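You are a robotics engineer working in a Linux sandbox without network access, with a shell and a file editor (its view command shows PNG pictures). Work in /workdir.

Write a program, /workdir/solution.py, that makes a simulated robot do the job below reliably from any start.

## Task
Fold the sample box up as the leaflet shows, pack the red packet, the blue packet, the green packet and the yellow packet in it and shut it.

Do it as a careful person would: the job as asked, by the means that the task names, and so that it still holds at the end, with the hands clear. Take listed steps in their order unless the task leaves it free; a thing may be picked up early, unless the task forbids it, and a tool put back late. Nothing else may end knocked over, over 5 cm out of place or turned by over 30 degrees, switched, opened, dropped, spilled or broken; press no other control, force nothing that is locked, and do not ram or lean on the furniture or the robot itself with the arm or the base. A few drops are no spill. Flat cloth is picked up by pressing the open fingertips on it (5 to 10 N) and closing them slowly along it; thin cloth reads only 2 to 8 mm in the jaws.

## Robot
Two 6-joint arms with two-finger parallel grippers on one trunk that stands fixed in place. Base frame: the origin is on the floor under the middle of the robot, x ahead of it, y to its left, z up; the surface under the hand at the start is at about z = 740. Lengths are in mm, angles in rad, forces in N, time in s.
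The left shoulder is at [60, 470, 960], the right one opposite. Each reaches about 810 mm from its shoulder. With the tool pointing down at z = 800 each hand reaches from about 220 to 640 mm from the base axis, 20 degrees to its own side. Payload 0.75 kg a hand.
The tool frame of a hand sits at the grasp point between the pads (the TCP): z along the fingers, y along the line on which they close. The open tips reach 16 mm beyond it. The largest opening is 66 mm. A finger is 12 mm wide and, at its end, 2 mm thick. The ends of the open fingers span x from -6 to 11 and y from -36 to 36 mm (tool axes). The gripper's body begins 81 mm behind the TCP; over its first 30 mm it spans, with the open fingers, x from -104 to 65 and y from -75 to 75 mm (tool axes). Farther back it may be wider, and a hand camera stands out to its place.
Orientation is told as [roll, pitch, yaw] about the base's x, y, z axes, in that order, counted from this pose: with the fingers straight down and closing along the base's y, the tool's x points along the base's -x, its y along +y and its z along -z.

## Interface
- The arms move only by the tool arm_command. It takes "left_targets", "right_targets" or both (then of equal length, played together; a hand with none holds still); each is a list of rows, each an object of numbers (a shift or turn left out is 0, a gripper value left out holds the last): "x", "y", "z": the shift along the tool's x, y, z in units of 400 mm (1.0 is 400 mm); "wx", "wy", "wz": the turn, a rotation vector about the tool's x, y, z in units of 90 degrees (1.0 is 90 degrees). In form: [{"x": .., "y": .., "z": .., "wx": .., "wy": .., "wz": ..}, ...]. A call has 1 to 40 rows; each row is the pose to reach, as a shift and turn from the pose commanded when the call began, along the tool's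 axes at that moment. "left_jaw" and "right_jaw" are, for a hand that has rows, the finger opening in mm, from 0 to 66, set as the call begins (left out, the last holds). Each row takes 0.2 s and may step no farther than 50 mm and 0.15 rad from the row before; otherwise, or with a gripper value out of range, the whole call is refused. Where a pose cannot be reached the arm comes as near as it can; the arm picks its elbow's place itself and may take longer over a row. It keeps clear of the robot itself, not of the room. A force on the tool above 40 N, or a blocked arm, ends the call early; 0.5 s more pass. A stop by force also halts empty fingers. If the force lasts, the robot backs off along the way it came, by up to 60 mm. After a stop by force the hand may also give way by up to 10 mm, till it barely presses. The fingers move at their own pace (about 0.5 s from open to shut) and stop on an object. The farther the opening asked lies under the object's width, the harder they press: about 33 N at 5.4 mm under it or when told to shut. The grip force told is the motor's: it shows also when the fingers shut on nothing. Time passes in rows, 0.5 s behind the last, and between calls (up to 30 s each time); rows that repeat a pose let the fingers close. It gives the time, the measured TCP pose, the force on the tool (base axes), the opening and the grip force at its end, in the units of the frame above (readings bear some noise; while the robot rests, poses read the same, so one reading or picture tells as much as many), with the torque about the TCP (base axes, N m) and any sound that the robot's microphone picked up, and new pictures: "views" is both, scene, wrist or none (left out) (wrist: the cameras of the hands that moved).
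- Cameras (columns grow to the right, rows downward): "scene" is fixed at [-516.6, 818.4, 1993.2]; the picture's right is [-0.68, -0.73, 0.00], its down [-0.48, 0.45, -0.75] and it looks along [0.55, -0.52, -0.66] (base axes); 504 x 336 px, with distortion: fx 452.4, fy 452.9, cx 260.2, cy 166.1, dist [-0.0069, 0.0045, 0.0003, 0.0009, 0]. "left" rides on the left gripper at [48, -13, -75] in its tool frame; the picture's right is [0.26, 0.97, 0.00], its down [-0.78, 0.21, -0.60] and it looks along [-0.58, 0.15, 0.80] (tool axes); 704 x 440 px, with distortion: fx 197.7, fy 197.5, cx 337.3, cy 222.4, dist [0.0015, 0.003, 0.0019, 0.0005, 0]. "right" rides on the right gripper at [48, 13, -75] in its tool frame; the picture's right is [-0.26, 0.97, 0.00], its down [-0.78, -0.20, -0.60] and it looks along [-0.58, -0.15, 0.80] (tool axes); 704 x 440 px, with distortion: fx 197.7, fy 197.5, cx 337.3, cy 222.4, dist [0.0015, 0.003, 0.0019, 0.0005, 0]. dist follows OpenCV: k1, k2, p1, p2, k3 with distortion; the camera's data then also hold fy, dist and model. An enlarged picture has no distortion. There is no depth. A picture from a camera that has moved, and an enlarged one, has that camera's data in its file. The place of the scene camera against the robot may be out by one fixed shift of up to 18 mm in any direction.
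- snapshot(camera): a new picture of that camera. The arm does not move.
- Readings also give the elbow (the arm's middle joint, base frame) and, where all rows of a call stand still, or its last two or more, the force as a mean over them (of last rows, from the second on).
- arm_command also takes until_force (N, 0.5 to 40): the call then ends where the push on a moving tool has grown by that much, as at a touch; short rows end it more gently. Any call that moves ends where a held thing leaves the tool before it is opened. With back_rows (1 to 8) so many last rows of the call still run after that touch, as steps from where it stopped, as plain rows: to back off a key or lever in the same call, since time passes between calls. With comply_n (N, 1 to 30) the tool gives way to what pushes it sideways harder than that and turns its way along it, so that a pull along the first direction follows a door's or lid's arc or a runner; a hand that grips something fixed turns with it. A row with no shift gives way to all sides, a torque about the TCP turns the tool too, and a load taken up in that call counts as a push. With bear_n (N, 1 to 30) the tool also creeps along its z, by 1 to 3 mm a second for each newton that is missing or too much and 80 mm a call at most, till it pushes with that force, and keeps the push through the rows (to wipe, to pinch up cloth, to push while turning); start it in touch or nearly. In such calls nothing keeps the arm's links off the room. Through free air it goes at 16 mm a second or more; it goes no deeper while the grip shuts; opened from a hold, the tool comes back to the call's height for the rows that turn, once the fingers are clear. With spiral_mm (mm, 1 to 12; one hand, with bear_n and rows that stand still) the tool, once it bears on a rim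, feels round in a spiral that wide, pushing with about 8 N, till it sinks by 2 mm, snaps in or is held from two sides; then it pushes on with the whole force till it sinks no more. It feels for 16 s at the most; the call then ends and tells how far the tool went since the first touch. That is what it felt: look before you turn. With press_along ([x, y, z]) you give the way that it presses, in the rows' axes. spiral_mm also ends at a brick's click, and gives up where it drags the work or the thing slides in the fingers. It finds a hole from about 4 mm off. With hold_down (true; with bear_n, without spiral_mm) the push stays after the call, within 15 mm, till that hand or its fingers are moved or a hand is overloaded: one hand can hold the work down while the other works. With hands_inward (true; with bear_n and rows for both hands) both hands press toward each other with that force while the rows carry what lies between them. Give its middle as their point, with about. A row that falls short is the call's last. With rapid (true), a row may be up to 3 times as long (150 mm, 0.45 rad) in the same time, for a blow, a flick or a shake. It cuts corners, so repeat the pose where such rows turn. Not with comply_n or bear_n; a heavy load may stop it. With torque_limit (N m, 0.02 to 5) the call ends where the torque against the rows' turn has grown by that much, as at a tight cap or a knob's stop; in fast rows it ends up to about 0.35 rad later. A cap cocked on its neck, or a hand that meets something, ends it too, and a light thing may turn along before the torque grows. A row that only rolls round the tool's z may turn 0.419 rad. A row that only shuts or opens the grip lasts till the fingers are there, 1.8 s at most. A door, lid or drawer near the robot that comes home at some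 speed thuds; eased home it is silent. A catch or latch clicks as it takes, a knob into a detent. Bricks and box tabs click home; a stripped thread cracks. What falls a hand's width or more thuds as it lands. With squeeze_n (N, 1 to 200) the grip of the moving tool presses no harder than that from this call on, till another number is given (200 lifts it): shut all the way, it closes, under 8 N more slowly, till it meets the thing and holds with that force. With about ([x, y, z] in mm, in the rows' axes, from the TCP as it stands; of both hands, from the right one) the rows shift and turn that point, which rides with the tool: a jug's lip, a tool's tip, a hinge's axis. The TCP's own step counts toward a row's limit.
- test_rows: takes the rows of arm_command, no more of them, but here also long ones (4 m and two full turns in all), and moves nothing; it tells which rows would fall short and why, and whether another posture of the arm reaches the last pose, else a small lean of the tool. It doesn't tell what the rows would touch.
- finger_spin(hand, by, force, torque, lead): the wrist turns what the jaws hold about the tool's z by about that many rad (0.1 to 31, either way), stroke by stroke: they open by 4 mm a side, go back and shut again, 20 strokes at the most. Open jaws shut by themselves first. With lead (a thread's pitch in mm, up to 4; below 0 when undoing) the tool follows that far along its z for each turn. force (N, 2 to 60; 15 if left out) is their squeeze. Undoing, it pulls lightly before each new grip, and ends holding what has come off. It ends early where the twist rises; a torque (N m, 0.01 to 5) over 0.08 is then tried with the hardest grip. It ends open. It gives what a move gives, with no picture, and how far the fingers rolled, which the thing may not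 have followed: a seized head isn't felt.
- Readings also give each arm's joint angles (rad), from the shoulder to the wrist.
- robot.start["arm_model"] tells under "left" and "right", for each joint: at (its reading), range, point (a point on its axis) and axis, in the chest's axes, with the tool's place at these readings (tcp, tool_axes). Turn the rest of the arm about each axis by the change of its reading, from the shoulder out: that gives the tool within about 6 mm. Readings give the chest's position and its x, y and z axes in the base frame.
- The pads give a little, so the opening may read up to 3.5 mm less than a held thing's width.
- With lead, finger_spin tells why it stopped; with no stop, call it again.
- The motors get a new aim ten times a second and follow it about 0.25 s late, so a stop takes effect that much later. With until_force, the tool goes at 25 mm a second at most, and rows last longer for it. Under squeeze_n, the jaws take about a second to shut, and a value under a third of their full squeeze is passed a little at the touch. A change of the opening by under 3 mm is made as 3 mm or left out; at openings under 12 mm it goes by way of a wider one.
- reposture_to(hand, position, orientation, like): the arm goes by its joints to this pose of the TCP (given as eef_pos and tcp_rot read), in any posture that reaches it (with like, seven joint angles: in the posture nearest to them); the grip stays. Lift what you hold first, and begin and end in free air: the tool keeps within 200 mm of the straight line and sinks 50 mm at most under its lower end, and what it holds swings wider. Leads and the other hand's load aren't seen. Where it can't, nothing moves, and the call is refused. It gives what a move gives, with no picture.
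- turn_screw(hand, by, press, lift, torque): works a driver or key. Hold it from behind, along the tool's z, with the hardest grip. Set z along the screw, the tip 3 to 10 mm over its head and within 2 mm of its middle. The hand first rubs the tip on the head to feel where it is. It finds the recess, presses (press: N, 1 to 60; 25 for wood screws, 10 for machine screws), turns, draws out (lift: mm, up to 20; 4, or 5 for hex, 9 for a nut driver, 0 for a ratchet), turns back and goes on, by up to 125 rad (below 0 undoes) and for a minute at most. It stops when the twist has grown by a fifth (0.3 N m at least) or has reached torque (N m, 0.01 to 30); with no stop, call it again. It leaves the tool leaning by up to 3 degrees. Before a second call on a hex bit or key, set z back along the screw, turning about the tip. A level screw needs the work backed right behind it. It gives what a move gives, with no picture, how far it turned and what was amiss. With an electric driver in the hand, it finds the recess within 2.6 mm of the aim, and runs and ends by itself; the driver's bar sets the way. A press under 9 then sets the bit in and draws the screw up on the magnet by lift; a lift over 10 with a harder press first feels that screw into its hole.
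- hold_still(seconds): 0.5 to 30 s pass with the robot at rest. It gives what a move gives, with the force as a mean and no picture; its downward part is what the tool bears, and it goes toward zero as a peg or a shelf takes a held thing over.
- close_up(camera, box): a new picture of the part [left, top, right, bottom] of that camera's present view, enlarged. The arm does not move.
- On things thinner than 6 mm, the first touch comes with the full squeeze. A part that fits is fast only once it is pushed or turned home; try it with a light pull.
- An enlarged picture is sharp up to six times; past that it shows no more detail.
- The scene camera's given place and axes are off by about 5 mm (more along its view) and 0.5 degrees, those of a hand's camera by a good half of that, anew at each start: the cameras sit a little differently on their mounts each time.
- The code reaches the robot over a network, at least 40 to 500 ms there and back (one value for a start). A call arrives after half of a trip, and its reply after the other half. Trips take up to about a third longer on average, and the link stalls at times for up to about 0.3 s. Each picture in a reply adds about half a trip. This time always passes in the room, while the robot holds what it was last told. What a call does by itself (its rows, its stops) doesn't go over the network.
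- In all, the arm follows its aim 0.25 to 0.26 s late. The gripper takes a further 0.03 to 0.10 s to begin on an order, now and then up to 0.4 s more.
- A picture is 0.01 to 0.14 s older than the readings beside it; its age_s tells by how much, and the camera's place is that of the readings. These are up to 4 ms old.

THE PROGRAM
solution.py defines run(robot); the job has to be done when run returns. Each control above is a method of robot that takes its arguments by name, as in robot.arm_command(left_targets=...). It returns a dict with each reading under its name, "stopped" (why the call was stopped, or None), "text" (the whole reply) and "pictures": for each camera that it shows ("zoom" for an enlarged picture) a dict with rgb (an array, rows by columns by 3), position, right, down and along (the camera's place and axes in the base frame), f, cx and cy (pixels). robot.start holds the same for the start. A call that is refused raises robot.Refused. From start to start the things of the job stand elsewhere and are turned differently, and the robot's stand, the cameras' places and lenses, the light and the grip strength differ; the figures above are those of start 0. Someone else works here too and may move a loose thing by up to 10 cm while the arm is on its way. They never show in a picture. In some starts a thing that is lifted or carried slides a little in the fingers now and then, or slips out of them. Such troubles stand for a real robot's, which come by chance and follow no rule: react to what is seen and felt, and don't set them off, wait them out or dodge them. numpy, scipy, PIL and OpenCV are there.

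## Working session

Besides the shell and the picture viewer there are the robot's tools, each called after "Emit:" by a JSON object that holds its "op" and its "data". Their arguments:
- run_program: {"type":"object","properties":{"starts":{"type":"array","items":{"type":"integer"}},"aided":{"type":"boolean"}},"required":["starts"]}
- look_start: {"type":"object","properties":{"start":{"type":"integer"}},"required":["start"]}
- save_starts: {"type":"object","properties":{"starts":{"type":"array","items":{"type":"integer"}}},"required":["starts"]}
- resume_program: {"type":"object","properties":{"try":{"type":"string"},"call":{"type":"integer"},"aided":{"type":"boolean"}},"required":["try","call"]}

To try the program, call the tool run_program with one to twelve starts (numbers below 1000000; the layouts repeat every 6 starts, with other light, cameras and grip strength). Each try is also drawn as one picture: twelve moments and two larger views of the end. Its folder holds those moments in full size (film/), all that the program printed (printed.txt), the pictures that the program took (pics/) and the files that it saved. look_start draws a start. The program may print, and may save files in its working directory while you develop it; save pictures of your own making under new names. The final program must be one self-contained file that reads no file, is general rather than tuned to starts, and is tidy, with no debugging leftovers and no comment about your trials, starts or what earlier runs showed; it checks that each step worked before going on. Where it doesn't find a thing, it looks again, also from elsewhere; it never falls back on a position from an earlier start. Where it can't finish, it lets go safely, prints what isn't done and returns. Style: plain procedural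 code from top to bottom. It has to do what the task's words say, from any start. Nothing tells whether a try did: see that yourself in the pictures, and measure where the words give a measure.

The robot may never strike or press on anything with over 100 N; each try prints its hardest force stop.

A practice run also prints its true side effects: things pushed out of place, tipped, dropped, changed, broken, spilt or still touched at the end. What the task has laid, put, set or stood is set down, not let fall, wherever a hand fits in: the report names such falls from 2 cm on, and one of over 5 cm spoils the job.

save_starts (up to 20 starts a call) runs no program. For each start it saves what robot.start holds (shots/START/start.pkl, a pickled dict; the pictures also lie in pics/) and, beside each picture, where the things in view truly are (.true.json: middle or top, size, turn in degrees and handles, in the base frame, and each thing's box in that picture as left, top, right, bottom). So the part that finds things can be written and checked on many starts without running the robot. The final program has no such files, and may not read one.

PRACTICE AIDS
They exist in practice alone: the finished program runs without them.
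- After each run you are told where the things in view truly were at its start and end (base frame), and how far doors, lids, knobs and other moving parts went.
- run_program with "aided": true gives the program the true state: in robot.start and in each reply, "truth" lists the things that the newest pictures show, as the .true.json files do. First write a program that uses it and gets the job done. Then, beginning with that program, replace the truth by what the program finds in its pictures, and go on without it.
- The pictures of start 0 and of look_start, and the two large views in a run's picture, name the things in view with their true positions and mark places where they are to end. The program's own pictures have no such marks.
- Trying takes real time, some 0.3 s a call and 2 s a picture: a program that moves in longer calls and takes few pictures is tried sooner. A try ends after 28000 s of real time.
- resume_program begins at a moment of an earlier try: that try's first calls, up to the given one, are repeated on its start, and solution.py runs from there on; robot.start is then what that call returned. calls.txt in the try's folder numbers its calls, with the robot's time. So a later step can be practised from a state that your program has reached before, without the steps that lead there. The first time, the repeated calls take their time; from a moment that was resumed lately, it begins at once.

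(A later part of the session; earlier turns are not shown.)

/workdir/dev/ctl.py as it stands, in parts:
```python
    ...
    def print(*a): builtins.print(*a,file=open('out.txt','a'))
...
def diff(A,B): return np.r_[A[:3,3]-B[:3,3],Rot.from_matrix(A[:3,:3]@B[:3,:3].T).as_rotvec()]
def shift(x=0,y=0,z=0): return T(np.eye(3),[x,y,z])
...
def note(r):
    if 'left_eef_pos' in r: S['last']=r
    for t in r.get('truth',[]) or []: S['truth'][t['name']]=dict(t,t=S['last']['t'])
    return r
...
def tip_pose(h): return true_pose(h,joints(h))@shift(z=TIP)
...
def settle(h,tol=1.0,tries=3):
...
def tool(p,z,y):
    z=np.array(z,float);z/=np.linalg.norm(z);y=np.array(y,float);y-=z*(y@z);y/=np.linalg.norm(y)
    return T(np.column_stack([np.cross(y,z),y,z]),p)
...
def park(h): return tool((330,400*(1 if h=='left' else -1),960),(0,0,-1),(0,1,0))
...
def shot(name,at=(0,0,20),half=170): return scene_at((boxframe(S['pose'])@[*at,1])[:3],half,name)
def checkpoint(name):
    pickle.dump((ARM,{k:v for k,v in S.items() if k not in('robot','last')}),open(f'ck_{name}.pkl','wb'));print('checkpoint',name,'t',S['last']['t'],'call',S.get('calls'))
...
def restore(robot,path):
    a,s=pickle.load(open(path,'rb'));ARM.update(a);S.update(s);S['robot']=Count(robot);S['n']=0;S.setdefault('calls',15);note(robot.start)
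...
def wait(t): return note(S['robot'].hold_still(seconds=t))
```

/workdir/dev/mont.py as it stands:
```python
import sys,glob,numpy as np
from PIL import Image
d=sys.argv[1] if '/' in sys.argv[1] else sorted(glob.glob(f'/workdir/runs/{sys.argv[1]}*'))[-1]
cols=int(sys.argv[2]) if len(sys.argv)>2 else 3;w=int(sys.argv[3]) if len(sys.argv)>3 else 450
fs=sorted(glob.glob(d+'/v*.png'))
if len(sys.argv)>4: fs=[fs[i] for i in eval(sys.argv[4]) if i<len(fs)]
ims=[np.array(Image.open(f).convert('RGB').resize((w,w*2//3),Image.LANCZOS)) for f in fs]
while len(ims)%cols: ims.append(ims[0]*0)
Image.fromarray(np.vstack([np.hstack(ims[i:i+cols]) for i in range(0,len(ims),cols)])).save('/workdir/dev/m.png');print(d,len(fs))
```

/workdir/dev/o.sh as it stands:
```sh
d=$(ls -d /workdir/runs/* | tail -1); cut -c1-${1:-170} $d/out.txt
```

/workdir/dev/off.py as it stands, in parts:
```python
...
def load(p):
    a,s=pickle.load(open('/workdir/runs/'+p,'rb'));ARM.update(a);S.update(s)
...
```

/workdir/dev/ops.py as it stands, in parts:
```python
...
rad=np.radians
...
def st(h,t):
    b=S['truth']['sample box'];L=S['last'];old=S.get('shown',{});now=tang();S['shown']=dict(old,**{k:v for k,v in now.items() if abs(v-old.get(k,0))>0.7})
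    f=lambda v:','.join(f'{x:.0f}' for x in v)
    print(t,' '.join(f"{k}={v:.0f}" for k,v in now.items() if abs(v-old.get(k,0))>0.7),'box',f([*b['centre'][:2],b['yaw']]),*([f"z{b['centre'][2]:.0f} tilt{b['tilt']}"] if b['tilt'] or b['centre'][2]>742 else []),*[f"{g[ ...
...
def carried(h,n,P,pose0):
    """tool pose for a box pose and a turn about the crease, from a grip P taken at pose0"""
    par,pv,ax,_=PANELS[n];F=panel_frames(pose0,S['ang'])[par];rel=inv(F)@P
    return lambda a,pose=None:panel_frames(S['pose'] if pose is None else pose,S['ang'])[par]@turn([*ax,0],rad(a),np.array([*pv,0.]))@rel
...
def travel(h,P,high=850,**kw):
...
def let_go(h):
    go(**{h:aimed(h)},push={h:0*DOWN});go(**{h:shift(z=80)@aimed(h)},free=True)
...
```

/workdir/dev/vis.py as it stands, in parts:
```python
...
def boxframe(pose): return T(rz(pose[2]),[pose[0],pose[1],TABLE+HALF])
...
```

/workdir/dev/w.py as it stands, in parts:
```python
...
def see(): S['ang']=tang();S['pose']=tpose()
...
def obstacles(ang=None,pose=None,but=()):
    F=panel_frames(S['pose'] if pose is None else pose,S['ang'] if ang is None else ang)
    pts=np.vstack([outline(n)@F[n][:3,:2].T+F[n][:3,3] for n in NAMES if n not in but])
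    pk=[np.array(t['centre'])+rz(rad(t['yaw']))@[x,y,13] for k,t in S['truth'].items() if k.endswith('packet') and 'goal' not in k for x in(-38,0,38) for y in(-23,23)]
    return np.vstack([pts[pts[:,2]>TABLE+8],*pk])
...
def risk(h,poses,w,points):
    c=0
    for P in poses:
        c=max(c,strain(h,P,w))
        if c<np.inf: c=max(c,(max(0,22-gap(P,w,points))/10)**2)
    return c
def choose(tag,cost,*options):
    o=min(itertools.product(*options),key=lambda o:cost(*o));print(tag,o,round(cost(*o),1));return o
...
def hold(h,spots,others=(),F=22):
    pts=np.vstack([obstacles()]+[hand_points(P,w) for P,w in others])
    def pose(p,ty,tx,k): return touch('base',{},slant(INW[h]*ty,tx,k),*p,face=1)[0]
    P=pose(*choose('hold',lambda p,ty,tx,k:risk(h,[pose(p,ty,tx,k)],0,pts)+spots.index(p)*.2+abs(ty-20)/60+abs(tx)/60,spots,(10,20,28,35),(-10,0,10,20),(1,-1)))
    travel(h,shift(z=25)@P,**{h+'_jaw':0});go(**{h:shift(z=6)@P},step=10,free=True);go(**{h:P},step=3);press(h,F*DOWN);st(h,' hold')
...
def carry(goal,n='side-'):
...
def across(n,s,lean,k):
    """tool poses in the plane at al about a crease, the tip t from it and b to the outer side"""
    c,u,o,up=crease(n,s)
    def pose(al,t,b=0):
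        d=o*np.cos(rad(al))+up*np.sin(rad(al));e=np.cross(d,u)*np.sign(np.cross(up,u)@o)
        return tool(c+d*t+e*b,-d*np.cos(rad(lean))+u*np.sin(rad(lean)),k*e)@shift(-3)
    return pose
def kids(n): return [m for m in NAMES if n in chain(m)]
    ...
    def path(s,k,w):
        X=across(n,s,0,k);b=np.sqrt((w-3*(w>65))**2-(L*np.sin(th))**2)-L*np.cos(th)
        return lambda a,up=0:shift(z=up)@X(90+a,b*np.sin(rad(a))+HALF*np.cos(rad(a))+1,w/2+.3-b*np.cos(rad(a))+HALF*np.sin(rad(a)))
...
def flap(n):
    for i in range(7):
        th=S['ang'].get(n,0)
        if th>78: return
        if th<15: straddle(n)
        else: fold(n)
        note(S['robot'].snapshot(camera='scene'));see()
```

Emit:
{"op": "resume_program", "data": {"try": "runs/046_start2", "call": 236, "aided": true}}

```text
start 2: the program ran to its end; ended at 684 s after 36 calls; force stops 0; side effects: none; picture: runs/047_start2/film.png
truly, at the start (base frame, mm): sample box middle [459.0, 32.0, 741.0], turned 0.0 degrees; red packet middle [394.0, -263.0, 753.0], turned 4.0 degrees; sample box inside top [459.0, 34.0, 743.0], turned 0.0 degrees; blue packet middle [415.0, -341.0, 753.0], turned -5.0 degrees; green packet middle [582.0, -241.0, 753.0], turned 7.0 degrees; yellow packet middle [524.0, -324.0, 753.0], turned 4.0 degrees; sample box left side middle [333.0, 32.0, 741.0], turned to 0.0 degrees (shut 90.0, open 0.0); sample box left front ear middle [333.0, -76.0, 741.0], turned to -0.0 degrees (shut 90.0, open 0.0); sample box left back ear middle [333.0, 138.0, 741.0], turned to 0.0 degrees (shut 90.0, open 0.0); sample box front wall middle [460.0, -75.0, 741.0], turned to -0.0 degrees (shut 90.0, open 0.0); sample box wall top middle [460.0, -103.0, 741.0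], turned to -0.0 degrees (shut 90.0, open 0.0); sample box back wall middle [459.0, 139.0, 741.0], turned to -0.0 degrees (shut 90.0, open 0.0); sample box inner wall middle [460.0, -131.0, 741.0], turned to -0.0 degrees (shut 90.0, open 0.0); sample box right side middle [586.0, 32.0, 741.0], turned to 0.0 degrees (shut 90.0, open 0.0); sample box left lid wing middle [343.0, 243.0, 741.0], turned to 0.0 degrees (shut 90.0, open 0.0); sample box right front ear middle [586.0, -75.0, 741.0], turned to -0.0 degrees (shut 90.0, open 0.0)
truly, at the end (base frame, mm): sample box middle [482.0, -4.0, 741.0], turned 15.0 degrees; red packet middle [394.0, -263.0, 753.0], turned 4.0 degrees; sample box inside top [482.0, -2.0, 743.0], turned 15.0 degrees; blue packet middle [415.0, -341.0, 753.0], turned -5.0 degrees; green packet middle [582.0, -241.0, 753.0], turned 7.0 degrees; yellow packet middle [524.0, -324.0, 753.0], turned 4.0 degrees; sample box lid flap middle [408.0, 275.0, 762.0], turned to 78.8 degrees (shut 90.0, open 0.0); sample box lid middle [429.0, 198.0, 741.0], turned to -0.0 degrees (shut 90.0, open 0.0); sample box right lid wing middle [541.0, 231.0, 742.0], turned to 1.0 degrees (shut 90.0, open 0.0); sample box left lid wing middle [316.0, 171.0, 742.0], turned to 0.4 degrees (shut 90.0, open 0.0); sample box back wall middle [455.0, 100.0, 741.0], turned to -0.0 degrees (shut 90.0, open 0.0); sample box right back ear middle [533.0, 95.0, 767.0], turned to 82.1 degrees (shut 90.0, open 0.0); sample box left back ear middle [391.0, 56.0, 766.0], turned to 83.4 degrees (shut 90.0, open 0.0); sample box right side middle [581.0, 23.0, 767.0], turned to 88.7 degrees (shut 90.0, open 0.0); sample box left side middle [385.0, -29.0, 767.0], turned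 to 91.5 degrees (shut 90.0, open 0.0); sample box inner wall middle [501.0, -76.0, 768.0], turned to 98.7 degrees (shut 90.0, open 0.0)
truly, parts that move: sample box left side turns from 90 (shut) to 0 (open) degrees: 0 at the start, 0 to 91.9 on the way, 91.5 at the end; sample box left front ear turns from 90 (shut) to 0 (open) degrees: -0 at the start, -0 to 89.9 on the way, 89.6 at the end; sample box left back ear turns from 90 (shut) to 0 (open) degrees: 0 at the start, 0 to 83.6 on the way, 83.4 at the end; sample box front wall turns from 90 (shut) to 0 (open) degrees: -0 at the start, -0 to 90.4 on the way, 89.5 at the end; sample box wall top turns from 90 (shut) to 0 (open) degrees: -0 at the start, -0 to 98.3 on the way, 80.3 at the end; sample box back wall turns from 90 (shut) to 0 (open) degrees: -0 at the start, -0 to -0 on the way, -0 at the end; sample box inner wall turns from 90 (shut) to 0 (open) degrees: -0 at the start, -0 to 109.1 on the way, 98.7 at the end; sample box right side turns from 90 (shut) to 0 (open) degrees: 0 at the start, 0 to 90.5 on the way, 88.7 at the end
```

```bash
cd /workdir; sh dev/o.sh 200; python3 dev/mont.py $(ls -d runs/*|tail -1) 2 1200
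```

```text
{'sample box': ([420.0, 39.0, 742.0], 0.0), 'red packet': ([394.0, -263.0, 753.0], 4.0), 'blue packet': ([415.0, -341.0, 753.0], -5.0), 'green packet': ([582.0, -241.0, 753.0], 7.0), 'yellow packet': 
carry ('right', 35, 0) 0.3
 carried  box 478,0,15 r: e 1,0,-1 F -1,-0,-3 w36/0 t611
checkpoint c2 t 617.3 call 246
straddle ('left', -60, 1, 54) 0.0
 squeeze  box 478,0,15 l: e -1,-1,-1 F -1,-0,15 w63/4 t631
 1 tuck=5 box 478,0,15 l: e -2,0,-1 F -6,3,27 w63/4 t632
 4 tuck=10 box 478,0,15 l: e -2,-0,-1 F -7,4,27 w62/7 t634
 54 tuck=74 box 478,0,15 l: e -2,2,-7 F -4,4,18 w45/4 t639
STOP stopped in row 4 (left hand): the held thing left the tool; the commanded pose is now the measured one []
 away tuck=42 box 481,-7,15 l: e 1,-2,4 F 1,-1,-3 w66/0 t652
fold ('left', 0, 0, 1, 20) 0.7
 around  box 481,-7,15 l: e 2,-1,1 F -4,1,3 w36/0 t661
 grip tuck=53 box 481,-9,15 l: e 6,-5,4 F -1,0,7 w3/24 t663
 held 135 tuck=133 box 484,-4,15 l: e 4,-3,2 F -3,2,3 w2/24 t677
bent 85.7 tuck=85 box 482,-4,15 l: e 2,0,3 F 4,-2,-2 w2/24 t680
 away tuck=79 box 482,-4,15 l: e 2,-1,2 F -1,0,-3 w28/0 t683
checkpoint tuck t 682.9 call 272
runs/047_start2 2
```

View /workdir/dev/m.png

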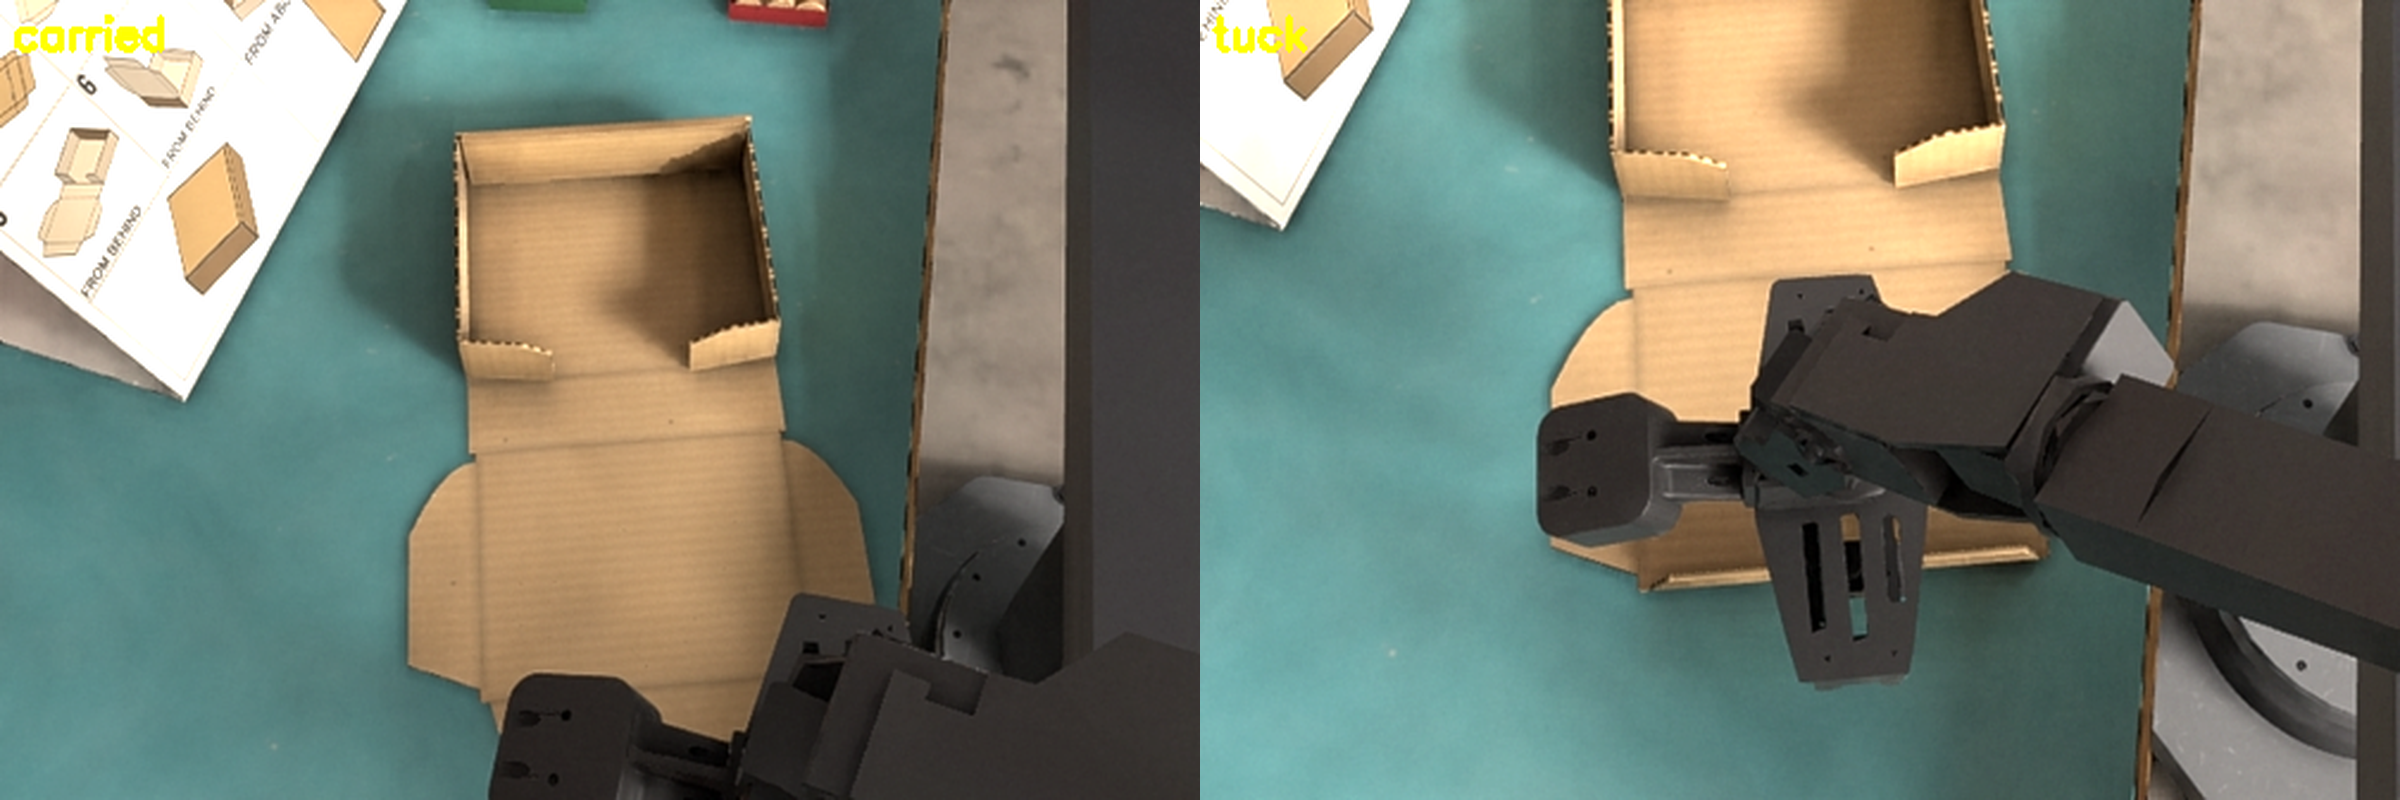

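```bash
cd /workdir; cat > solution.py <<'EOF'
import sys; sys.path.insert(0,'/workdir/dev')
from w import *
def run(robot):
    restore(robot,'/workdir/runs/047_start2/ck_tuck.pkl');see()
    flap('wing+');travel('left',park('left'));shot('wing+',(0,200,0),200)
    flap('wing-');travel('left',park('left'));shot('wing-',(0,200,0),200);checkpoint('wings')
EOF
```

```text
(no output)
```

Emit:
{"op": "resume_program", "data": {"try": "runs/047_start2", "call": 272, "aided": true}}

```text
start 2: the program ran to its end; ended at 902 s after 92 calls; force stops 0; side effects: none; picture: runs/048_start2/film.png
truly, at the start (base frame, mm): sample box middle [459.0, 32.0, 741.0], turned 0.0 degrees; red packet middle [394.0, -263.0, 753.0], turned 4.0 degrees; sample box inside top [459.0, 34.0, 743.0], turned 0.0 degrees; blue packet middle [415.0, -341.0, 753.0], turned -5.0 degrees; green packet middle [582.0, -241.0, 753.0], turned 7.0 degrees; yellow packet middle [524.0, -324.0, 753.0], turned 4.0 degrees; sample box left side middle [333.0, 32.0, 741.0], turned to 0.0 degrees (shut 90.0, open 0.0); sample box left front ear middle [333.0, -76.0, 741.0], turned to -0.0 degrees (shut 90.0, open 0.0); sample box left back ear middle [333.0, 138.0, 741.0], turned to 0.0 degrees (shut 90.0, open 0.0); sample box front wall middle [460.0, -75.0, 741.0], turned to -0.0 degrees (shut 90.0, open 0.0); sample box wall top middle [460.0, -103.0, 741.0], turned to -0.0 degrees (shut 90.0, open 0.0); sample box back wall middle [459.0, 139.0, 741.0], turned to -0.0 degrees (shut 90.0, open 0.0); sample box inner wall middle [460.0, -131.0, 741.0], turned to -0.0 degrees (shut 90.0, open 0.0); sample box right side middle [586.0, 32.0, 741.0], turned to 0.0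 degrees (shut 90.0, open 0.0); sample box left lid wing middle [343.0, 243.0, 741.0], turned to 0.0 degrees (shut 90.0, open 0.0); sample box right front ear middle [586.0, -75.0, 741.0], turned to -0.0 degrees (shut 90.0, open 0.0)
truly, at the end (base frame, mm): sample box middle [479.0, 1.0, 741.0], turned 18.0 degrees; red packet middle [394.0, -263.0, 753.0], turned 4.0 degrees; sample box inside top [478.0, 3.0, 743.0], turned 18.0 degrees; blue packet middle [415.0, -341.0, 753.0], turned -5.0 degrees; green packet middle [582.0, -241.0, 753.0], turned 7.0 degrees; yellow packet middle [524.0, -324.0, 753.0], turned 4.0 degrees; sample box lid flap middle [388.0, 276.0, 762.0], turned to 78.6 degrees (shut 90.0, open 0.0); sample box left lid wing middle [317.0, 171.0, 760.0], turned to 79.5 degrees (shut 90.0, open 0.0); sample box lid middle [413.0, 199.0, 741.0], turned to -0.0 degrees (shut 90.0, open 0.0); sample box right lid wing middle [508.0, 234.0, 760.0], turned to 78.4 degrees (shut 90.0, open 0.0); sample box back wall middle [445.0, 103.0, 741.0], turned to -0.0 degrees (shut 90.0, open 0.0); sample box left back ear middle [384.0, 56.0, 766.0], turned to 83.3 degrees (shut 90.0, open 0.0); sample box right back ear middle [524.0, 103.0, 767.0], turned to 82.1 degrees (shut 90.0, open 0.0); sample box wall top middle [503.0, -73.0, 792.0], turned to 80.3 degrees (shut 90.0, open 0.0); sample box front wall middle [504.0, -76.0, 767.0], turned to 89.5 degrees (shut 90.0, open 0.0); sample box inner wall middle [502.0, -69.0, 768.0], turned to 98.7 degrees (shut 90.0, open 0.0)
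truly, parts that move: sample box left side turns from 90 (shut) to 0 (open) degrees: 0 at the start, 0 to 91.5 on the way, 91.4 at the end; sample box left front ear turns from 90 (shut) to 0 (open) degrees: -0 at the start, -0 to -0 on the way, -0 at the end; sample box left back ear turns from 90 (shut) to 0 (open) degrees: 0 at the start, 0 to 83.6 on the way, 83.3 at the end; sample box front wall turns from 90 (shut) to 0 (open) degrees: -0 at the start, -0 to 89.5 on the way, 89.5 at the end; sample box wall top turns from 90 (shut) to 0 (open) degrees: -0 at the start, -0 to 80.3 on the way, 80.3 at the end; sample box back wall turns from 90 (shut) to 0 (open) degrees: -0 at the start, -0.2 to -0 on the way, -0 at the end; sample box inner wall turns from 90 (shut) to 0 (open) degrees: -0 at the start, -0 to 98.8 on the way, 98.7 at the end; sample box right side turns from 90 (shut) to 0 (open) degrees: 0 at the start, 0 to 88.7 on the way, 88.7 at the end
```

```bash
cd /workdir; sh dev/o.sh 200; python3 dev/mont.py $(ls -d runs/*|tail -1) 2 500
```

```text
straddle ('left', 198, 1, 42) 1.0
 squeeze  box 482,-4,15 l: e -1,0,-1 F -1,1,12 w64/5 t699
 1 wing+=6 box 482,-3,15 l: e -0,1,-1 F 10,-5,15 w63/5 t700
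 4 wing+=10 box 482,-3,15 l: e -0,1,-2 F 9,-4,15 w63/9 t701
 42 wing+=55 box 480,-4,16 l: e -1,4,-6 F 9,-3,17 w46/6 t705
STOP stopped in row 4 (left hand): the held thing left the tool; the commanded pose is now the measured one []
 away wing+=28 box 475,-6,18 l: e 2,2,11 F 1,0,-3 w66/0 t719
fold ('left', 246, -12, 1, 44) 9.6
 around  box 475,-6,18 l: e 0,-2,-2 F 11,-4,-2 w33/0 t730
 grip wing+=35 box 474,-7,18 l: e -2,-3,3 F 2,-0,3 w14/11 t732
 held 100 wing+=122 box 486,-5,19 l: e -2,-4,-4 F 1,-0,3 w8/5 t740
STOP stopped in row 4 (left hand): the held thing left the tool; the commanded pose is now the measured one []
bent 64.0 wing+=89 box 492,0,19 l: e 2,-1,5 F -5,3,2 w7/2 t745
 away wing+=72 box 491,0,19 l: e 2,-1,6 F -0,1,-4 w33/0 t748
fold ('left', 198, 0, 1, 10) 0.5
 around  box 491,0,19 l: e 1,-0,0 F 2,-0,2 w36/0 t754
 grip wing+=80 box 492,0,19 l: e -4,-0,-4 F -2,1,4 w2/20 t756
 held 135 wing+=134 box 494,0,20 l: e -1,-0,0 F 1,-0,5 w2/20 t769
bent 85.7 wing+=85 box 489,1,18 l: e 0,-0,1 F -6,2,3 w2/20 t772
 away wing+=78 box 489,1,18 l: e -1,1,-1 F -0,0,-2 w28/0 t776
straddle ('left', 198, -1, 42) 1.0
 squeeze  box 488,1,18 l: e -2,1,-1 F 2,-3,15 w64/3 t796
 1  box 487,1,18 l: e 2,2,-1 F 1,2,22 w51/1 t798
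 4  box 487,1,18 l: e 5,3,-2 F 1,3,23 w44/1 t800
 42  box 487,1,18 l: e 3,3,-7 F 2,-2,16 w44/0 t803
 away  box 487,2,18 l: e -1,0,-1 F -1,0,-3 w66/0 t808
straddle ('left', 198, -1, 42) 1.0
 squeeze  box 487,2,18 l: e -2,3,-1 F -4,5,20 w64/4 t821
 1 wing-=5 box 486,1,18 l: e -3,3,-1 F -6,6,28 w60/6 t822
 4 wing-=10 box 486,1,18 l: e -2,3,-1 F -5,5,30 w60/8 t824
 42 wing-=63 box 486,1,18 l: e -1,4,-5 F -4,4,24 w51/4 t827
STOP stopped in row 4 (left hand): the held thing left the tool; the commanded pose is now the measured one []
 away wing-=31 box 489,1,18 l: e 4,-2,9 F -1,1,-3 w66/0 t841
fold ('left', 198, 0, -1, 44) 8.5
 around  box 489,1,18 l: e -0,-3,3 F -2,3,2 w34/0 t850
 grip  box 489,1,18 l: e 0,-4,2 F -3,1,5 w15/10 t852
 held 111 wing-=120 box 482,-1,18 z746 tilt2 l: e 4,-3,8 F -7,3,10 w10/9 t861
bent 70.696 wing-=90 box 478,1,18 l: e 1,-2,6 F 5,-3,1 w8/2 t864
 away wing-=69 box 478,1,18 l: e -0,-1,3 F -0,-0,-2 w34/0 t867
fold ('left', 198, 0, -1, 0) 0.4
 around  box 478,1,18 l: e -0,-1,0 F -3,4,1 w32/0 t875
 grip  box 478,1,18 l: e 1,-3,0 F -2,3,2 w2/24 t877
 held 135 wing-=134 box 479,-2,18 l: e 2,-2,0 F -3,2,3 w2/24 t890
bent 85.7 wing-=86 box 479,1,18 l: e 0,-1,1 F 2,-3,-1 w2/24 t893
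 away wing-=80 box 479,1,18 l: e 2,-2,2 F -0,2,-3 w28/0 t896
checkpoint wings t 901.8 call 364
runs/048_start2 2
```

View /workdir/dev/m.png

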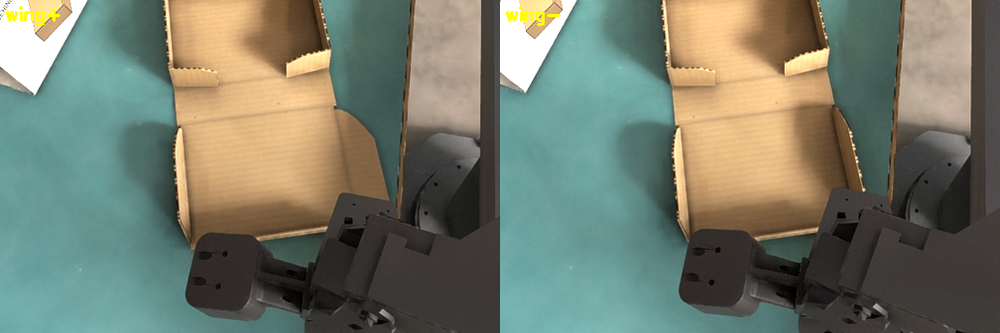

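```bash
cd /workdir; cat >> dev/w.py <<'EOF'
def raise_lid(h='left',o='right'):
    here=S['pose'];pts=obstacles(but=kids('back'))
    def grip(n,s,lean,k): return across(n,s,lean,k)(S['ang'][n],20)
    def cost(n,s,lean,k,top):
        P=grip(n,s,lean,k);Q=carried(h,'back',P,here)
        return max(risk(h,[P,P@shift(z=-45)],36,obstacles(but=[n])),risk(h,[Q(top/2),Q(top)],3,pts),risk(h,[Q(top*.5)@shift(z=-45)],36,pts))+(85-top)/15+abs(lean)/100
    *O,top=choose('raise',cost,('wing-','wing+'),(198,222),(-40,-30,30,40),(1,-1),(85,75,65,55));P=grip(*O);Q=carried(h,'back',P,here)
    hold(o,[(40,-20),(0,-20),(60,-35),(-40,-30)],[(Q(a),3) for a in(top/2,top)])
    travel(h,P@shift(z=-50),**{h+'_jaw':36});go(**{h:P},step=12,free=True);jaw(h,0,rows=1,squeeze_n=20);st(h,' grip')
    go(**{h:[Q(a) for a in np.linspace(0,top,12)[1:]]},step=14);st('both',' raised');wait(8);st('both',' held')
    rest=top*.52;go(**{h:[Q(a) for a in np.linspace(top,rest,6)[1:]]},step=14);st('both',' back')
    jaw(h,36,rows=1);go(**{h:Q(rest)@shift(z=-50)},step=15,free=True);st(h,' away');travel(h,park(h));let_go(o);st(o,' let go')
EOF
cat > solution.py <<'EOF'
import sys; sys.path.insert(0,'/workdir/dev')
from w import *
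def run(robot):
    restore(robot,'/workdir/runs/048_start2/ck_wings.pkl');see()
    carry(np.array([420,20,0.]));see();travel('right',park('right'));travel('left',park('left'));checkpoint('c3')
    raise_lid();travel('right',park('right'));shot('raised',(0,60,40),220);checkpoint('raised')
EOF
```

```text
(no output)
```

Emit:
{"op": "resume_program", "data": {"try": "runs/048_start2", "call": 364, "aided": true}}

```text
start 2: the program ran to its end; ended at 975 s after 25 calls; force stops 0; side effects: none; picture: runs/049_start2/film.png
truly, at the start (base frame, mm): sample box middle [459.0, 32.0, 741.0], turned 0.0 degrees; red packet middle [394.0, -263.0, 753.0], turned 4.0 degrees; sample box inside top [459.0, 34.0, 743.0], turned 0.0 degrees; blue packet middle [415.0, -341.0, 753.0], turned -5.0 degrees; green packet middle [582.0, -241.0, 753.0], turned 7.0 degrees; yellow packet middle [524.0, -324.0, 753.0], turned 4.0 degrees; sample box left side middle [333.0, 32.0, 741.0], turned to 0.0 degrees (shut 90.0, open 0.0); sample box left front ear middle [333.0, -76.0, 741.0], turned to -0.0 degrees (shut 90.0, open 0.0); sample box left back ear middle [333.0, 138.0, 741.0], turned to 0.0 degrees (shut 90.0, open 0.0); sample box front wall middle [460.0, -75.0, 741.0], turned to -0.0 degrees (shut 90.0, open 0.0); sample box wall top middle [460.0, -103.0, 741.0], turned to -0.0 degrees (shut 90.0, open 0.0); sample box back wall middle [459.0, 139.0, 741.0], turned to -0.0 degrees (shut 90.0, open 0.0); sample box inner wall middle [460.0, -131.0, 741.0], turned to -0.0 degrees (shut 90.0, open 0.0); sample box right side middle [586.0, 32.0, 741.0], turned to 0.0 degrees (shut 90.0, open 0.0); sample box left lid wing middle [343.0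, 243.0, 741.0], turned to 0.0 degrees (shut 90.0, open 0.0); sample box right front ear middle [586.0, -75.0, 741.0], turned to -0.0 degrees (shut 90.0, open 0.0)
truly, at the end (base frame, mm): sample box middle [424.0, 17.0, 741.0], turned 0.0 degrees; red packet middle [394.0, -263.0, 753.0], turned 4.0 degrees; sample box inside top [424.0, 19.0, 743.0], turned 0.0 degrees; blue packet middle [415.0, -341.0, 753.0], turned -5.0 degrees; green packet middle [582.0, -241.0, 753.0], turned 7.0 degrees; yellow packet middle [524.0, -324.0, 753.0], turned 4.0 degrees; sample box lid flap middle [424.0, 251.0, 883.0], turned to 78.6 degrees (shut 90.0, open 0.0); sample box left lid wing middle [324.0, 191.0, 836.0], turned to 78.4 degrees (shut 90.0, open 0.0); sample box lid middle [424.0, 199.0, 819.0], turned to -1.4 degrees (shut 90.0, open 0.0); sample box right lid wing middle [525.0, 190.0, 836.0], turned to 78.3 degrees (shut 90.0, open 0.0); sample box left back ear middle [351.0, 98.0, 767.0], turned to 85.7 degrees (shut 90.0, open 0.0); sample box back wall middle [424.0, 119.0, 757.0], turned to 38.4 degrees (shut 90.0, open 0.0); sample box wall top middle [424.0, -61.0, 792.0], turned to 80.3 degrees (shut 90.0, open 0.0); sample box left front ear middle [352.0, -61.0, 767.0], turned to 89.6 degrees (shut 90.0, open 0.0); sample box right back ear middle [499.0, 98.0, 767.0], turned to 84.4 degrees (shut 90.0, open 0.0); sample box front wall middle [424.0, -64.0, 767.0], turned to 89.5 degrees (shut 90.0, open 0.0)
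truly, parts that move: sample box left side turns from 90 (shut) to 0 (open) degrees: 0 at the start, 0 to 91.5 on the way, 89.7 at the end; sample box left front ear turns from 90 (shut) to 0 (open) degrees: -0 at the start, -0 to 89.6 on the way, 89.6 at the end; sample box left back ear turns from 90 (shut) to 0 (open) degrees: 0 at the start, 0 to 89.3 on the way, 85.7 at the end; sample box front wall turns from 90 (shut) to 0 (open) degrees: -0 at the start, -0 to 89.5 on the way, 89.5 at the end; sample box wall top turns from 90 (shut) to 0 (open) degrees: -0 at the start, -0 to 80.3 on the way, 80.3 at the end; sample box back wall turns from 90 (shut) to 0 (open) degrees: -0 at the start, -0.3 to 85.1 on the way, 38.4 at the end; sample box inner wall turns from 90 (shut) to 0 (open) degrees: -0 at the start, -0 to 98.7 on the way, 98.7 at the end; sample box right side turns from 90 (shut) to 0 (open) degrees: 0 at the start, 0 to 88.7 on the way, 88.7 at the end
```

```bash
cd /workdir; sh dev/o.sh 200; python3 dev/mont.py $(ls -d runs/*|tail -1) 1 700
```

```text
carry ('right', 0, 0) 0.2
 carried  box 424,18,0 r: e 0,-2,-5 F -1,-2,-2 w36/0 t916
checkpoint c3 t 921.7 call 372
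raise ('wing-', 198, -40, 1, 85) 1.2
hold ((40, -20), 10, 10, 1) 1.9
 hold  box 425,18,0 r: e -0,-3,-1 F -4,-4,24 w0/15 t931
 grip wing-=79 box 425,18,0 l: e 2,-1,-1 F -2,3,3 w2/24 t940
 raised side-=90 bear-=89 bear+=89 back=84 lid=1 box 425,18,0 l: e 1,1,-2 F -7,13,-4 w2/24 r: e -0,-3,-1 F -3,-3,25 w0/14 t945
 held wing-=79 box 425,18,0 l: e 1,-0,-2 F -4,8,-5 w2/24 r: e 0,-3,-1 F -3,-3,26 w0/15 t954
 back bear-=87 bear+=86 back=46 lid=-1 wing-=78 box 425,18,0 l: e 1,-2,0 F 6,-8,-6 w2/24 r: e -0,-3,-1 F -2,-3,26 w0/15 t957
 away bear-=86 bear+=84 back=38 box 425,18,0 l: e 1,1,2 F 0,1,-2 w36/0 t960
 let go  box 424,17,0 r: e -0,-3,-5 F -1,-2,-3 w0/14 t970
checkpoint raised t 975.0 call 389
runs/049_start2 1
```

View /workdir/dev/m.png

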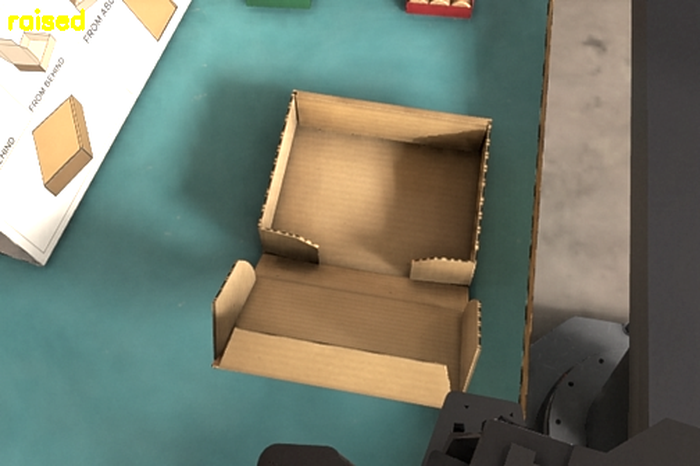

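```bash
cd /workdir; python3 - <<'EOF'
import json,glob
f=glob.glob('/workdir/shots/2/**/*scene*.true.json',recursive=True);print(f)
d=json.load(open(f[0]));d=d if isinstance(d,list) else d.get('things',d)
for t in d:
    if 'packet' in t['name'] or 'inside' in t['name'] or t['name']=='sample box' or 'goal' in str(t) or 'leaf' in t['name']: print(t)
import pickle
a,s=pickle.load(open('/workdir/runs/049_start2/ck_raised.pkl','rb'));print(list(s['truth']))
EOF
```

```text
['/workdir/shots/2/pics/000_scene.true.json']
{'name': 'sample box', 'centre': [459.0, 32.0, 741.0], 'size': [203.0, 163.0, 3.0], 'yaw': 0.0, 'tilt': 0, 'foot_top_z': [740.0, 743.0], 'box': [223, 163, 296, 217]}
{'name': 'red packet', 'centre': [394.0, -263.0, 753.0], 'size': [76.0, 47.0, 26.0], 'yaw': 4.0, 'tilt': 0, 'foot_top_z': [740.0, 766.0], 'box': [281, 114, 300, 128]}
{'name': 'sample box inside', 'top': [459.0, 34.0, 743.0], 'size': [176.0, 126.0], 'yaw': 0.0}
{'name': 'blue packet', 'centre': [415.0, -341.0, 753.0], 'size': [76.0, 47.0, 26.0], 'yaw': -5.0, 'tilt': 0, 'foot_top_z': [740.0, 766.0], 'box': [282, 99, 292, 112]}
{'name': 'green packet', 'centre': [582.0, -241.0, 753.0], 'size': [76.0, 47.0, 26.0], 'yaw': 7.0, 'tilt': 0, 'foot_top_z': [740.0, 766.0], 'box': [229, 111, 252, 126]}
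{'name': 'yellow packet', 'centre': [524.0, -324.0, 753.0], 'size': [76.0, 47.0, 26.0], 'yaw': 4.0, 'tilt': 0, 'foot_top_z': [740.0, 766.0], 'box': [249, 98, 262, 111]}
['sample box', 'red packet', 'sample box inside', 'blue packet', 'green packet', 'yellow packet', 'sample box left side', 'sample box left front ear', 'sample box left back ear', 'sample box front wall', 'sample box wall top', 'sample box back wall', 'sample box inner wall', 'sample box right side', 'sample box left lid wing', 'sample box right front ear', 'sample box lid', 'sample box right back ear', 'sample box lid flap', 'sample box right lid wing']
```

```bash
cd /workdir; cat >> dev/w.py <<'EOF'
COL=('red','blue','green','yellow')
def packet(c):
    t=S['truth'][c+' packet'];return T(rz(rad(t['yaw'])),[*t['centre'][:2],TABLE])
def move_packet(c,goal,hands=('right',)):
    A=packet(c);pts=obstacles()
    def grip(lean,k): return tool((0,0,9),(np.sin(rad(lean)),0,-np.cos(rad(lean))),(0,k,0))@shift(-3.3,0,0)
    def at_goal(j): return goal@T(rz(np.pi*j),[0,0,0])
    def cost(h,lean,k,j):
        G=grip(lean,k);return risk(h,[shift(z=z)@M@G for M in(A,at_goal(j)) for z in(0,65)],60,pts)+abs(lean)/20+diff(A,at_goal(j))[5]**2/4
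    h,lean,k,j=choose(c,cost,hands,(0,-10,10,-20,20,-28,28),(1,-1),(0,1));G=grip(lean,k);G=shift(x=np.sin(rad(lean))*8)@G;B=at_goal(j)
    travel(h,shift(z=45)@A@G,**{h+'_jaw':66});go(**{h:A@G},step=12,free=True,hold=1);st(h,' around')
    jaw(h,30,rows=1,squeeze_n=7);st(h,' grip');z=tip_pose(h)[2,3]-(A@G)[2,3]
    go(**{h:[shift(z=68)@A@G,shift(z=68)@B@G]},step=20,free=True,hold=1);st(h,' over')
    go(**{h:shift(z=8+z)@B@G},step=12,free=True);settle(h);go(**{h:shift(z=z-1)@B@G},step=4,hold=1);st(h,' down');print(S['truth'][c+' packet'])
    jaw(h,S['last'][h+'_width']+9,rows=1);go(**{h:shift(z=65)@B@G},step=15,free=True);st(h,' up');print(inv(boxframe(S['pose']))@packet(c)[:,3])
def pack():
    for c,(x,y) in zip(COL,((43,31),(-43,31),(43,-27),(-43,-27))):
        note(S['robot'].snapshot(camera='scene'));see();move_packet(c,shift(z=HALF)@boxframe(S['pose'])@shift(x,y))
EOF
cat > solution.py <<'EOF'
import sys; sys.path.insert(0,'/workdir/dev')
from w import *
def run(robot):
    restore(robot,'/workdir/runs/049_start2/ck_raised.pkl');see()
    carry(np.array([410,-25,rad(15)]));see();travel('left',park('left'))
    pack();travel('right',park('right'));shot('packed',(0,20,40),200);checkpoint('packed')
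EOF
```

```text
(no output)
```

Emit:
{"op": "resume_program", "data": {"try": "runs/049_start2", "call": 389, "aided": true}}

```text
start 2: the program ran to its end; ended at 1102 s after 56 calls; force stops 0; side effects: none; picture: runs/050_start2/film.png
truly, at the start (base frame, mm): sample box middle [459.0, 32.0, 741.0], turned 0.0 degrees; red packet middle [394.0, -263.0, 753.0], turned 4.0 degrees; sample box inside top [459.0, 34.0, 743.0], turned 0.0 degrees; blue packet middle [415.0, -341.0, 753.0], turned -5.0 degrees; green packet middle [582.0, -241.0, 753.0], turned 7.0 degrees; yellow packet middle [524.0, -324.0, 753.0], turned 4.0 degrees; sample box left side middle [333.0, 32.0, 741.0], turned to 0.0 degrees (shut 90.0, open 0.0); sample box left front ear middle [333.0, -76.0, 741.0], turned to -0.0 degrees (shut 90.0, open 0.0); sample box left back ear middle [333.0, 138.0, 741.0], turned to 0.0 degrees (shut 90.0, open 0.0); sample box front wall middle [460.0, -75.0, 741.0], turned to -0.0 degrees (shut 90.0, open 0.0); sample box wall top middle [460.0, -103.0, 741.0], turned to -0.0 degrees (shut 90.0, open 0.0); sample box back wall middle [459.0, 139.0, 741.0], turned to -0.0 degrees (shut 90.0, open 0.0); sample box inner wall middle [460.0, -131.0, 741.0], turned to -0.0 degrees (shut 90.0, open 0.0); sample box right side middle [586.0, 32.0, 741.0], turned to 0.0 degrees (shut 90.0, open 0.0); sample box left lid wing middle [343.0, 243.0, 741.0], turned to 0.0 degrees (shut 90.0, open 0.0); sample box right front ear middle [586.0, -75.0, 741.0], turned to -0.0 degrees (shut 90.0, open 0.0)
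truly, at the end (base frame, mm): sample box middle [411.0, -25.0, 741.0], turned 15.0 degrees; red packet middle [446.0, 18.0, 756.0], turned 15.0 degrees; sample box inside top [411.0, -23.0, 743.0], turned 15.0 degrees; blue packet middle [359.0, 12.0, 756.0], turned 16.0 degrees; green packet middle [577.0, -213.0, 763.0], turned -1.0 degrees; yellow packet middle [376.0, -62.0, 756.0], turned 15.0 degrees; sample box lid flap middle [349.0, 202.0, 882.0], turned to 78.6 degrees (shut 90.0, open 0.0); sample box lid middle [363.0, 152.0, 818.0], turned to -1.3 degrees (shut 90.0, open 0.0); sample box right lid wing middle [463.0, 170.0, 835.0], turned to 78.3 degrees (shut 90.0, open 0.0); sample box left lid wing middle [268.0, 117.0, 835.0], turned to 78.4 degrees (shut 90.0, open 0.0); sample box left front ear middle [362.0, -119.0, 767.0], turned to 89.6 degrees (shut 90.0, open 0.0); sample box wall top middle [432.0, -100.0, 792.0], turned to 80.4 degrees (shut 90.0, open 0.0); sample box front wall middle [433.0, -104.0, 767.0], turned to 89.5 degrees (shut 90.0, open 0.0); sample box inner wall middle [431.0, -97.0, 768.0], turned to 98.7 degrees (shut 90.0, open 0.0); sample box back wall middle [385.0, 73.0, 757.0], turned to 37.8 degrees (shut 90.0, open 0.0); sample box left side middle [313.0, -51.0, 767.0], turned to 89.7 degrees (shut 90.0, open 0.0)
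truly, parts that move: sample box left side turns from 90 (shut) to 0 (open) degrees: 0 at the start, 0 to 91.4 on the way, 89.7 at the end; sample box left front ear turns from 90 (shut) to 0 (open) degrees: -0 at the start, -0 to 89.6 on the way, 89.6 at the end; sample box left back ear turns from 90 (shut) to 0 (open) degrees: 0 at the start, 0 to 89.3 on the way, 85.6 at the end; sample box front wall turns from 90 (shut) to 0 (open) degrees: -0 at the start, -0 to 89.5 on the way, 89.5 at the end; sample box wall top turns from 90 (shut) to 0 (open) degrees: -0 at the start, -0 to 80.4 on the way, 80.4 at the end; sample box back wall turns from 90 (shut) to 0 (open) degrees: -0 at the start, -0.3 to 85.1 on the way, 37.8 at the end; sample box inner wall turns from 90 (shut) to 0 (open) degrees: -0 at the start, -0 to 98.7 on the way, 98.7 at the end; sample box right side turns from 90 (shut) to 0 (open) degrees: 0 at the start, 0 to 88.7 on the way, 88.7 at the end
```

```bash
cd /workdir; sh dev/o.sh 200; python3 dev/mont.py $(ls -d runs/*|tail -1) 1 700
```

```text
carry ('right', 0, 0) 0.2
 carried  box 411,-22,15 r: e 2,-2,-2 F -0,-0,-3 w36/0 t988
red ('right', 20, 1, 0) 1.7
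 around  box 411,-22,15 r: e -1,-4,-3 F 0,1,2 w66/0 t998
 grip  box 411,-22,15 r: e -2,-4,-4 F -1,-1,4 w46/6 t1001
 over  box 411,-22,15 r: e 0,-0,-0 F -6,-8,-0 w46/5 t1006
 down  box 411,-22,15 r: e 0,1,1 F 1,1,1 w46/6 t1009
{'name': 'red packet', 'centre': [446.0, 21.0, 757.0], 'size': [76.0, 47.0, 26.0], 'yaw': 15.0, 'tilt': 1, 'foot_top_z': [743.0, 771.0], 't': 1009.1}
 up  box 411,-22,15 r: e -0,1,-2 F -1,-1,-3 w55/0 t1012
[45.6 31.3 -1.5  1. ]
blue ('right', 0, -1, 0) 0.2
 around  box 411,-22,15 r: e -1,0,-1 F 1,0,2 w66/0 t1026
 grip  box 411,-22,15 r: e -2,-1,-2 F -0,0,4 w46/6 t1029
 over  box 411,-22,15 r: e -3,-0,2 F -5,-8,0 w46/6 t1034
 down  box 411,-22,15 r: e -0,1,3 F -1,-2,1 w46/6 t1041
{'name': 'blue packet', 'centre': [363.0, -1.0, 759.0], 'size': [76.0, 47.0, 26.0], 'yaw': 15.0, 'tilt': 1, 'foot_top_z': [746.0, 773.0], 't': 1041.2}
 up  box 411,-22,15 r: e -1,2,1 F -0,0,-3 w55/0 t1044
[-40.9  32.7  -1.5   1. ]
green ('right', 10, -1, 0) 0.9
 around  box 411,-22,15 r: e 4,1,17 F -6,-4,17 w66/0 t1051
 grip  box 411,-22,15 r: e -1,-6,-2 F 2,1,-0 w32/0 t1054
 over  box 411,-22,15 r: e -8,-1,-13 F -6,-6,1 w29/0 t1058
 down  box 411,-22,15 r: e 1,3,4 F -3,-3,2 w29/0 t1065
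{'name': 'green packet', 'centre': [577.0, -213.0, 763.0], 'size': [76.0, 47.0, 26.0], 'yaw': -1.0, 'tilt': 90, 'foot_top_z': [740.0, 787.0], 't': 1065.0}
 up  box 411,-22,15 r: e -2,0,-2 F -1,0,-2 w38/0 t1068
[ 110.9 -227.5   -1.5    1. ]
yellow ('right', 0, 1, 0) 0.1
 around  box 411,-22,15 r: e -1,-1,-0 F -0,0,1 w66/0 t1080
 grip  box 411,-22,15 r: e -2,-2,-3 F 2,2,2 w46/6 t1083
 over  box 411,-22,15 r: e 1,2,-1 F -4,-7,0 w46/6 t1088
 down  box 411,-22,15 r: e -2,-2,0 F -4,-6,5 w46/6 t1095
{'name': 'yellow packet', 'centre': [376.0, -60.0, 756.0], 'size': [76.0, 47.0, 26.0], 'yaw': 15.0, 'tilt': 0, 'foot_top_z': [743.0, 769.0], 't': 1094.7}
 up back=38 box 411,-25,15 r: e -0,1,0 F -1,-1,-2 w55/0 t1098
[-44.2 -29.6  -1.5   1. ]
checkpoint packed t 1101.6 call 445
runs/050_start2 1
```

```bash
cd /workdir; ls runs/050_start2 runs/050_start2/film runs/050_start2/pics | head -60; cat runs/050_start2/printed.txt | tail; for f in runs/050_start2/pics/*scene.true.json; do python3 -c "
import json,sys
d=json.load(open('$f'));d=d if isinstance(d,list) else d['things'];print([(t['name'][:3],t['centre'],t['yaw']) for t in d if 'packet' in t['name']])"; done
```

```text
runs/050_start2:
calls.txt
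ck_packed.pkl
film
film.png
log.pkl
out.txt
pics
printed.txt
solution.py
v001.png

runs/050_start2/film:
00_902s.png
01_954s.png
02_954s.png
03_990s.png
04_990s.png
05_1012s.png
06_1012s.png
07_1044s.png
08_1044s.png
09_1068s.png
10_1068s.png
11_1102s.png

runs/050_start2/pics:
462_zoom.json
462_zoom.png
470_scene.json
470_scene.png
479_scene.json
479_scene.png
492_scene.json
492_scene.png
504_scene.json
504_scene.png
518_zoom.json
518_zoom.pngTraceback (most recent call last):
  File "<string>", line 3, in <module>
    d=json.load(open('runs/050_start2/pics/*scene.true.json'));d=d if isinstance(d,list) else d['things'];print([(t['name'][:3],t['centre'],t['yaw']) for t in d if 'packet' in t['name']])
                ~~~~^^^^^^^^^^^^^^^^^^^^^^^^^^^^^^^^^^^^^^^^^
FileNotFoundError: [Errno 2] No such file or directory: 'runs/050_start2/pics/*scene.true.json'
```

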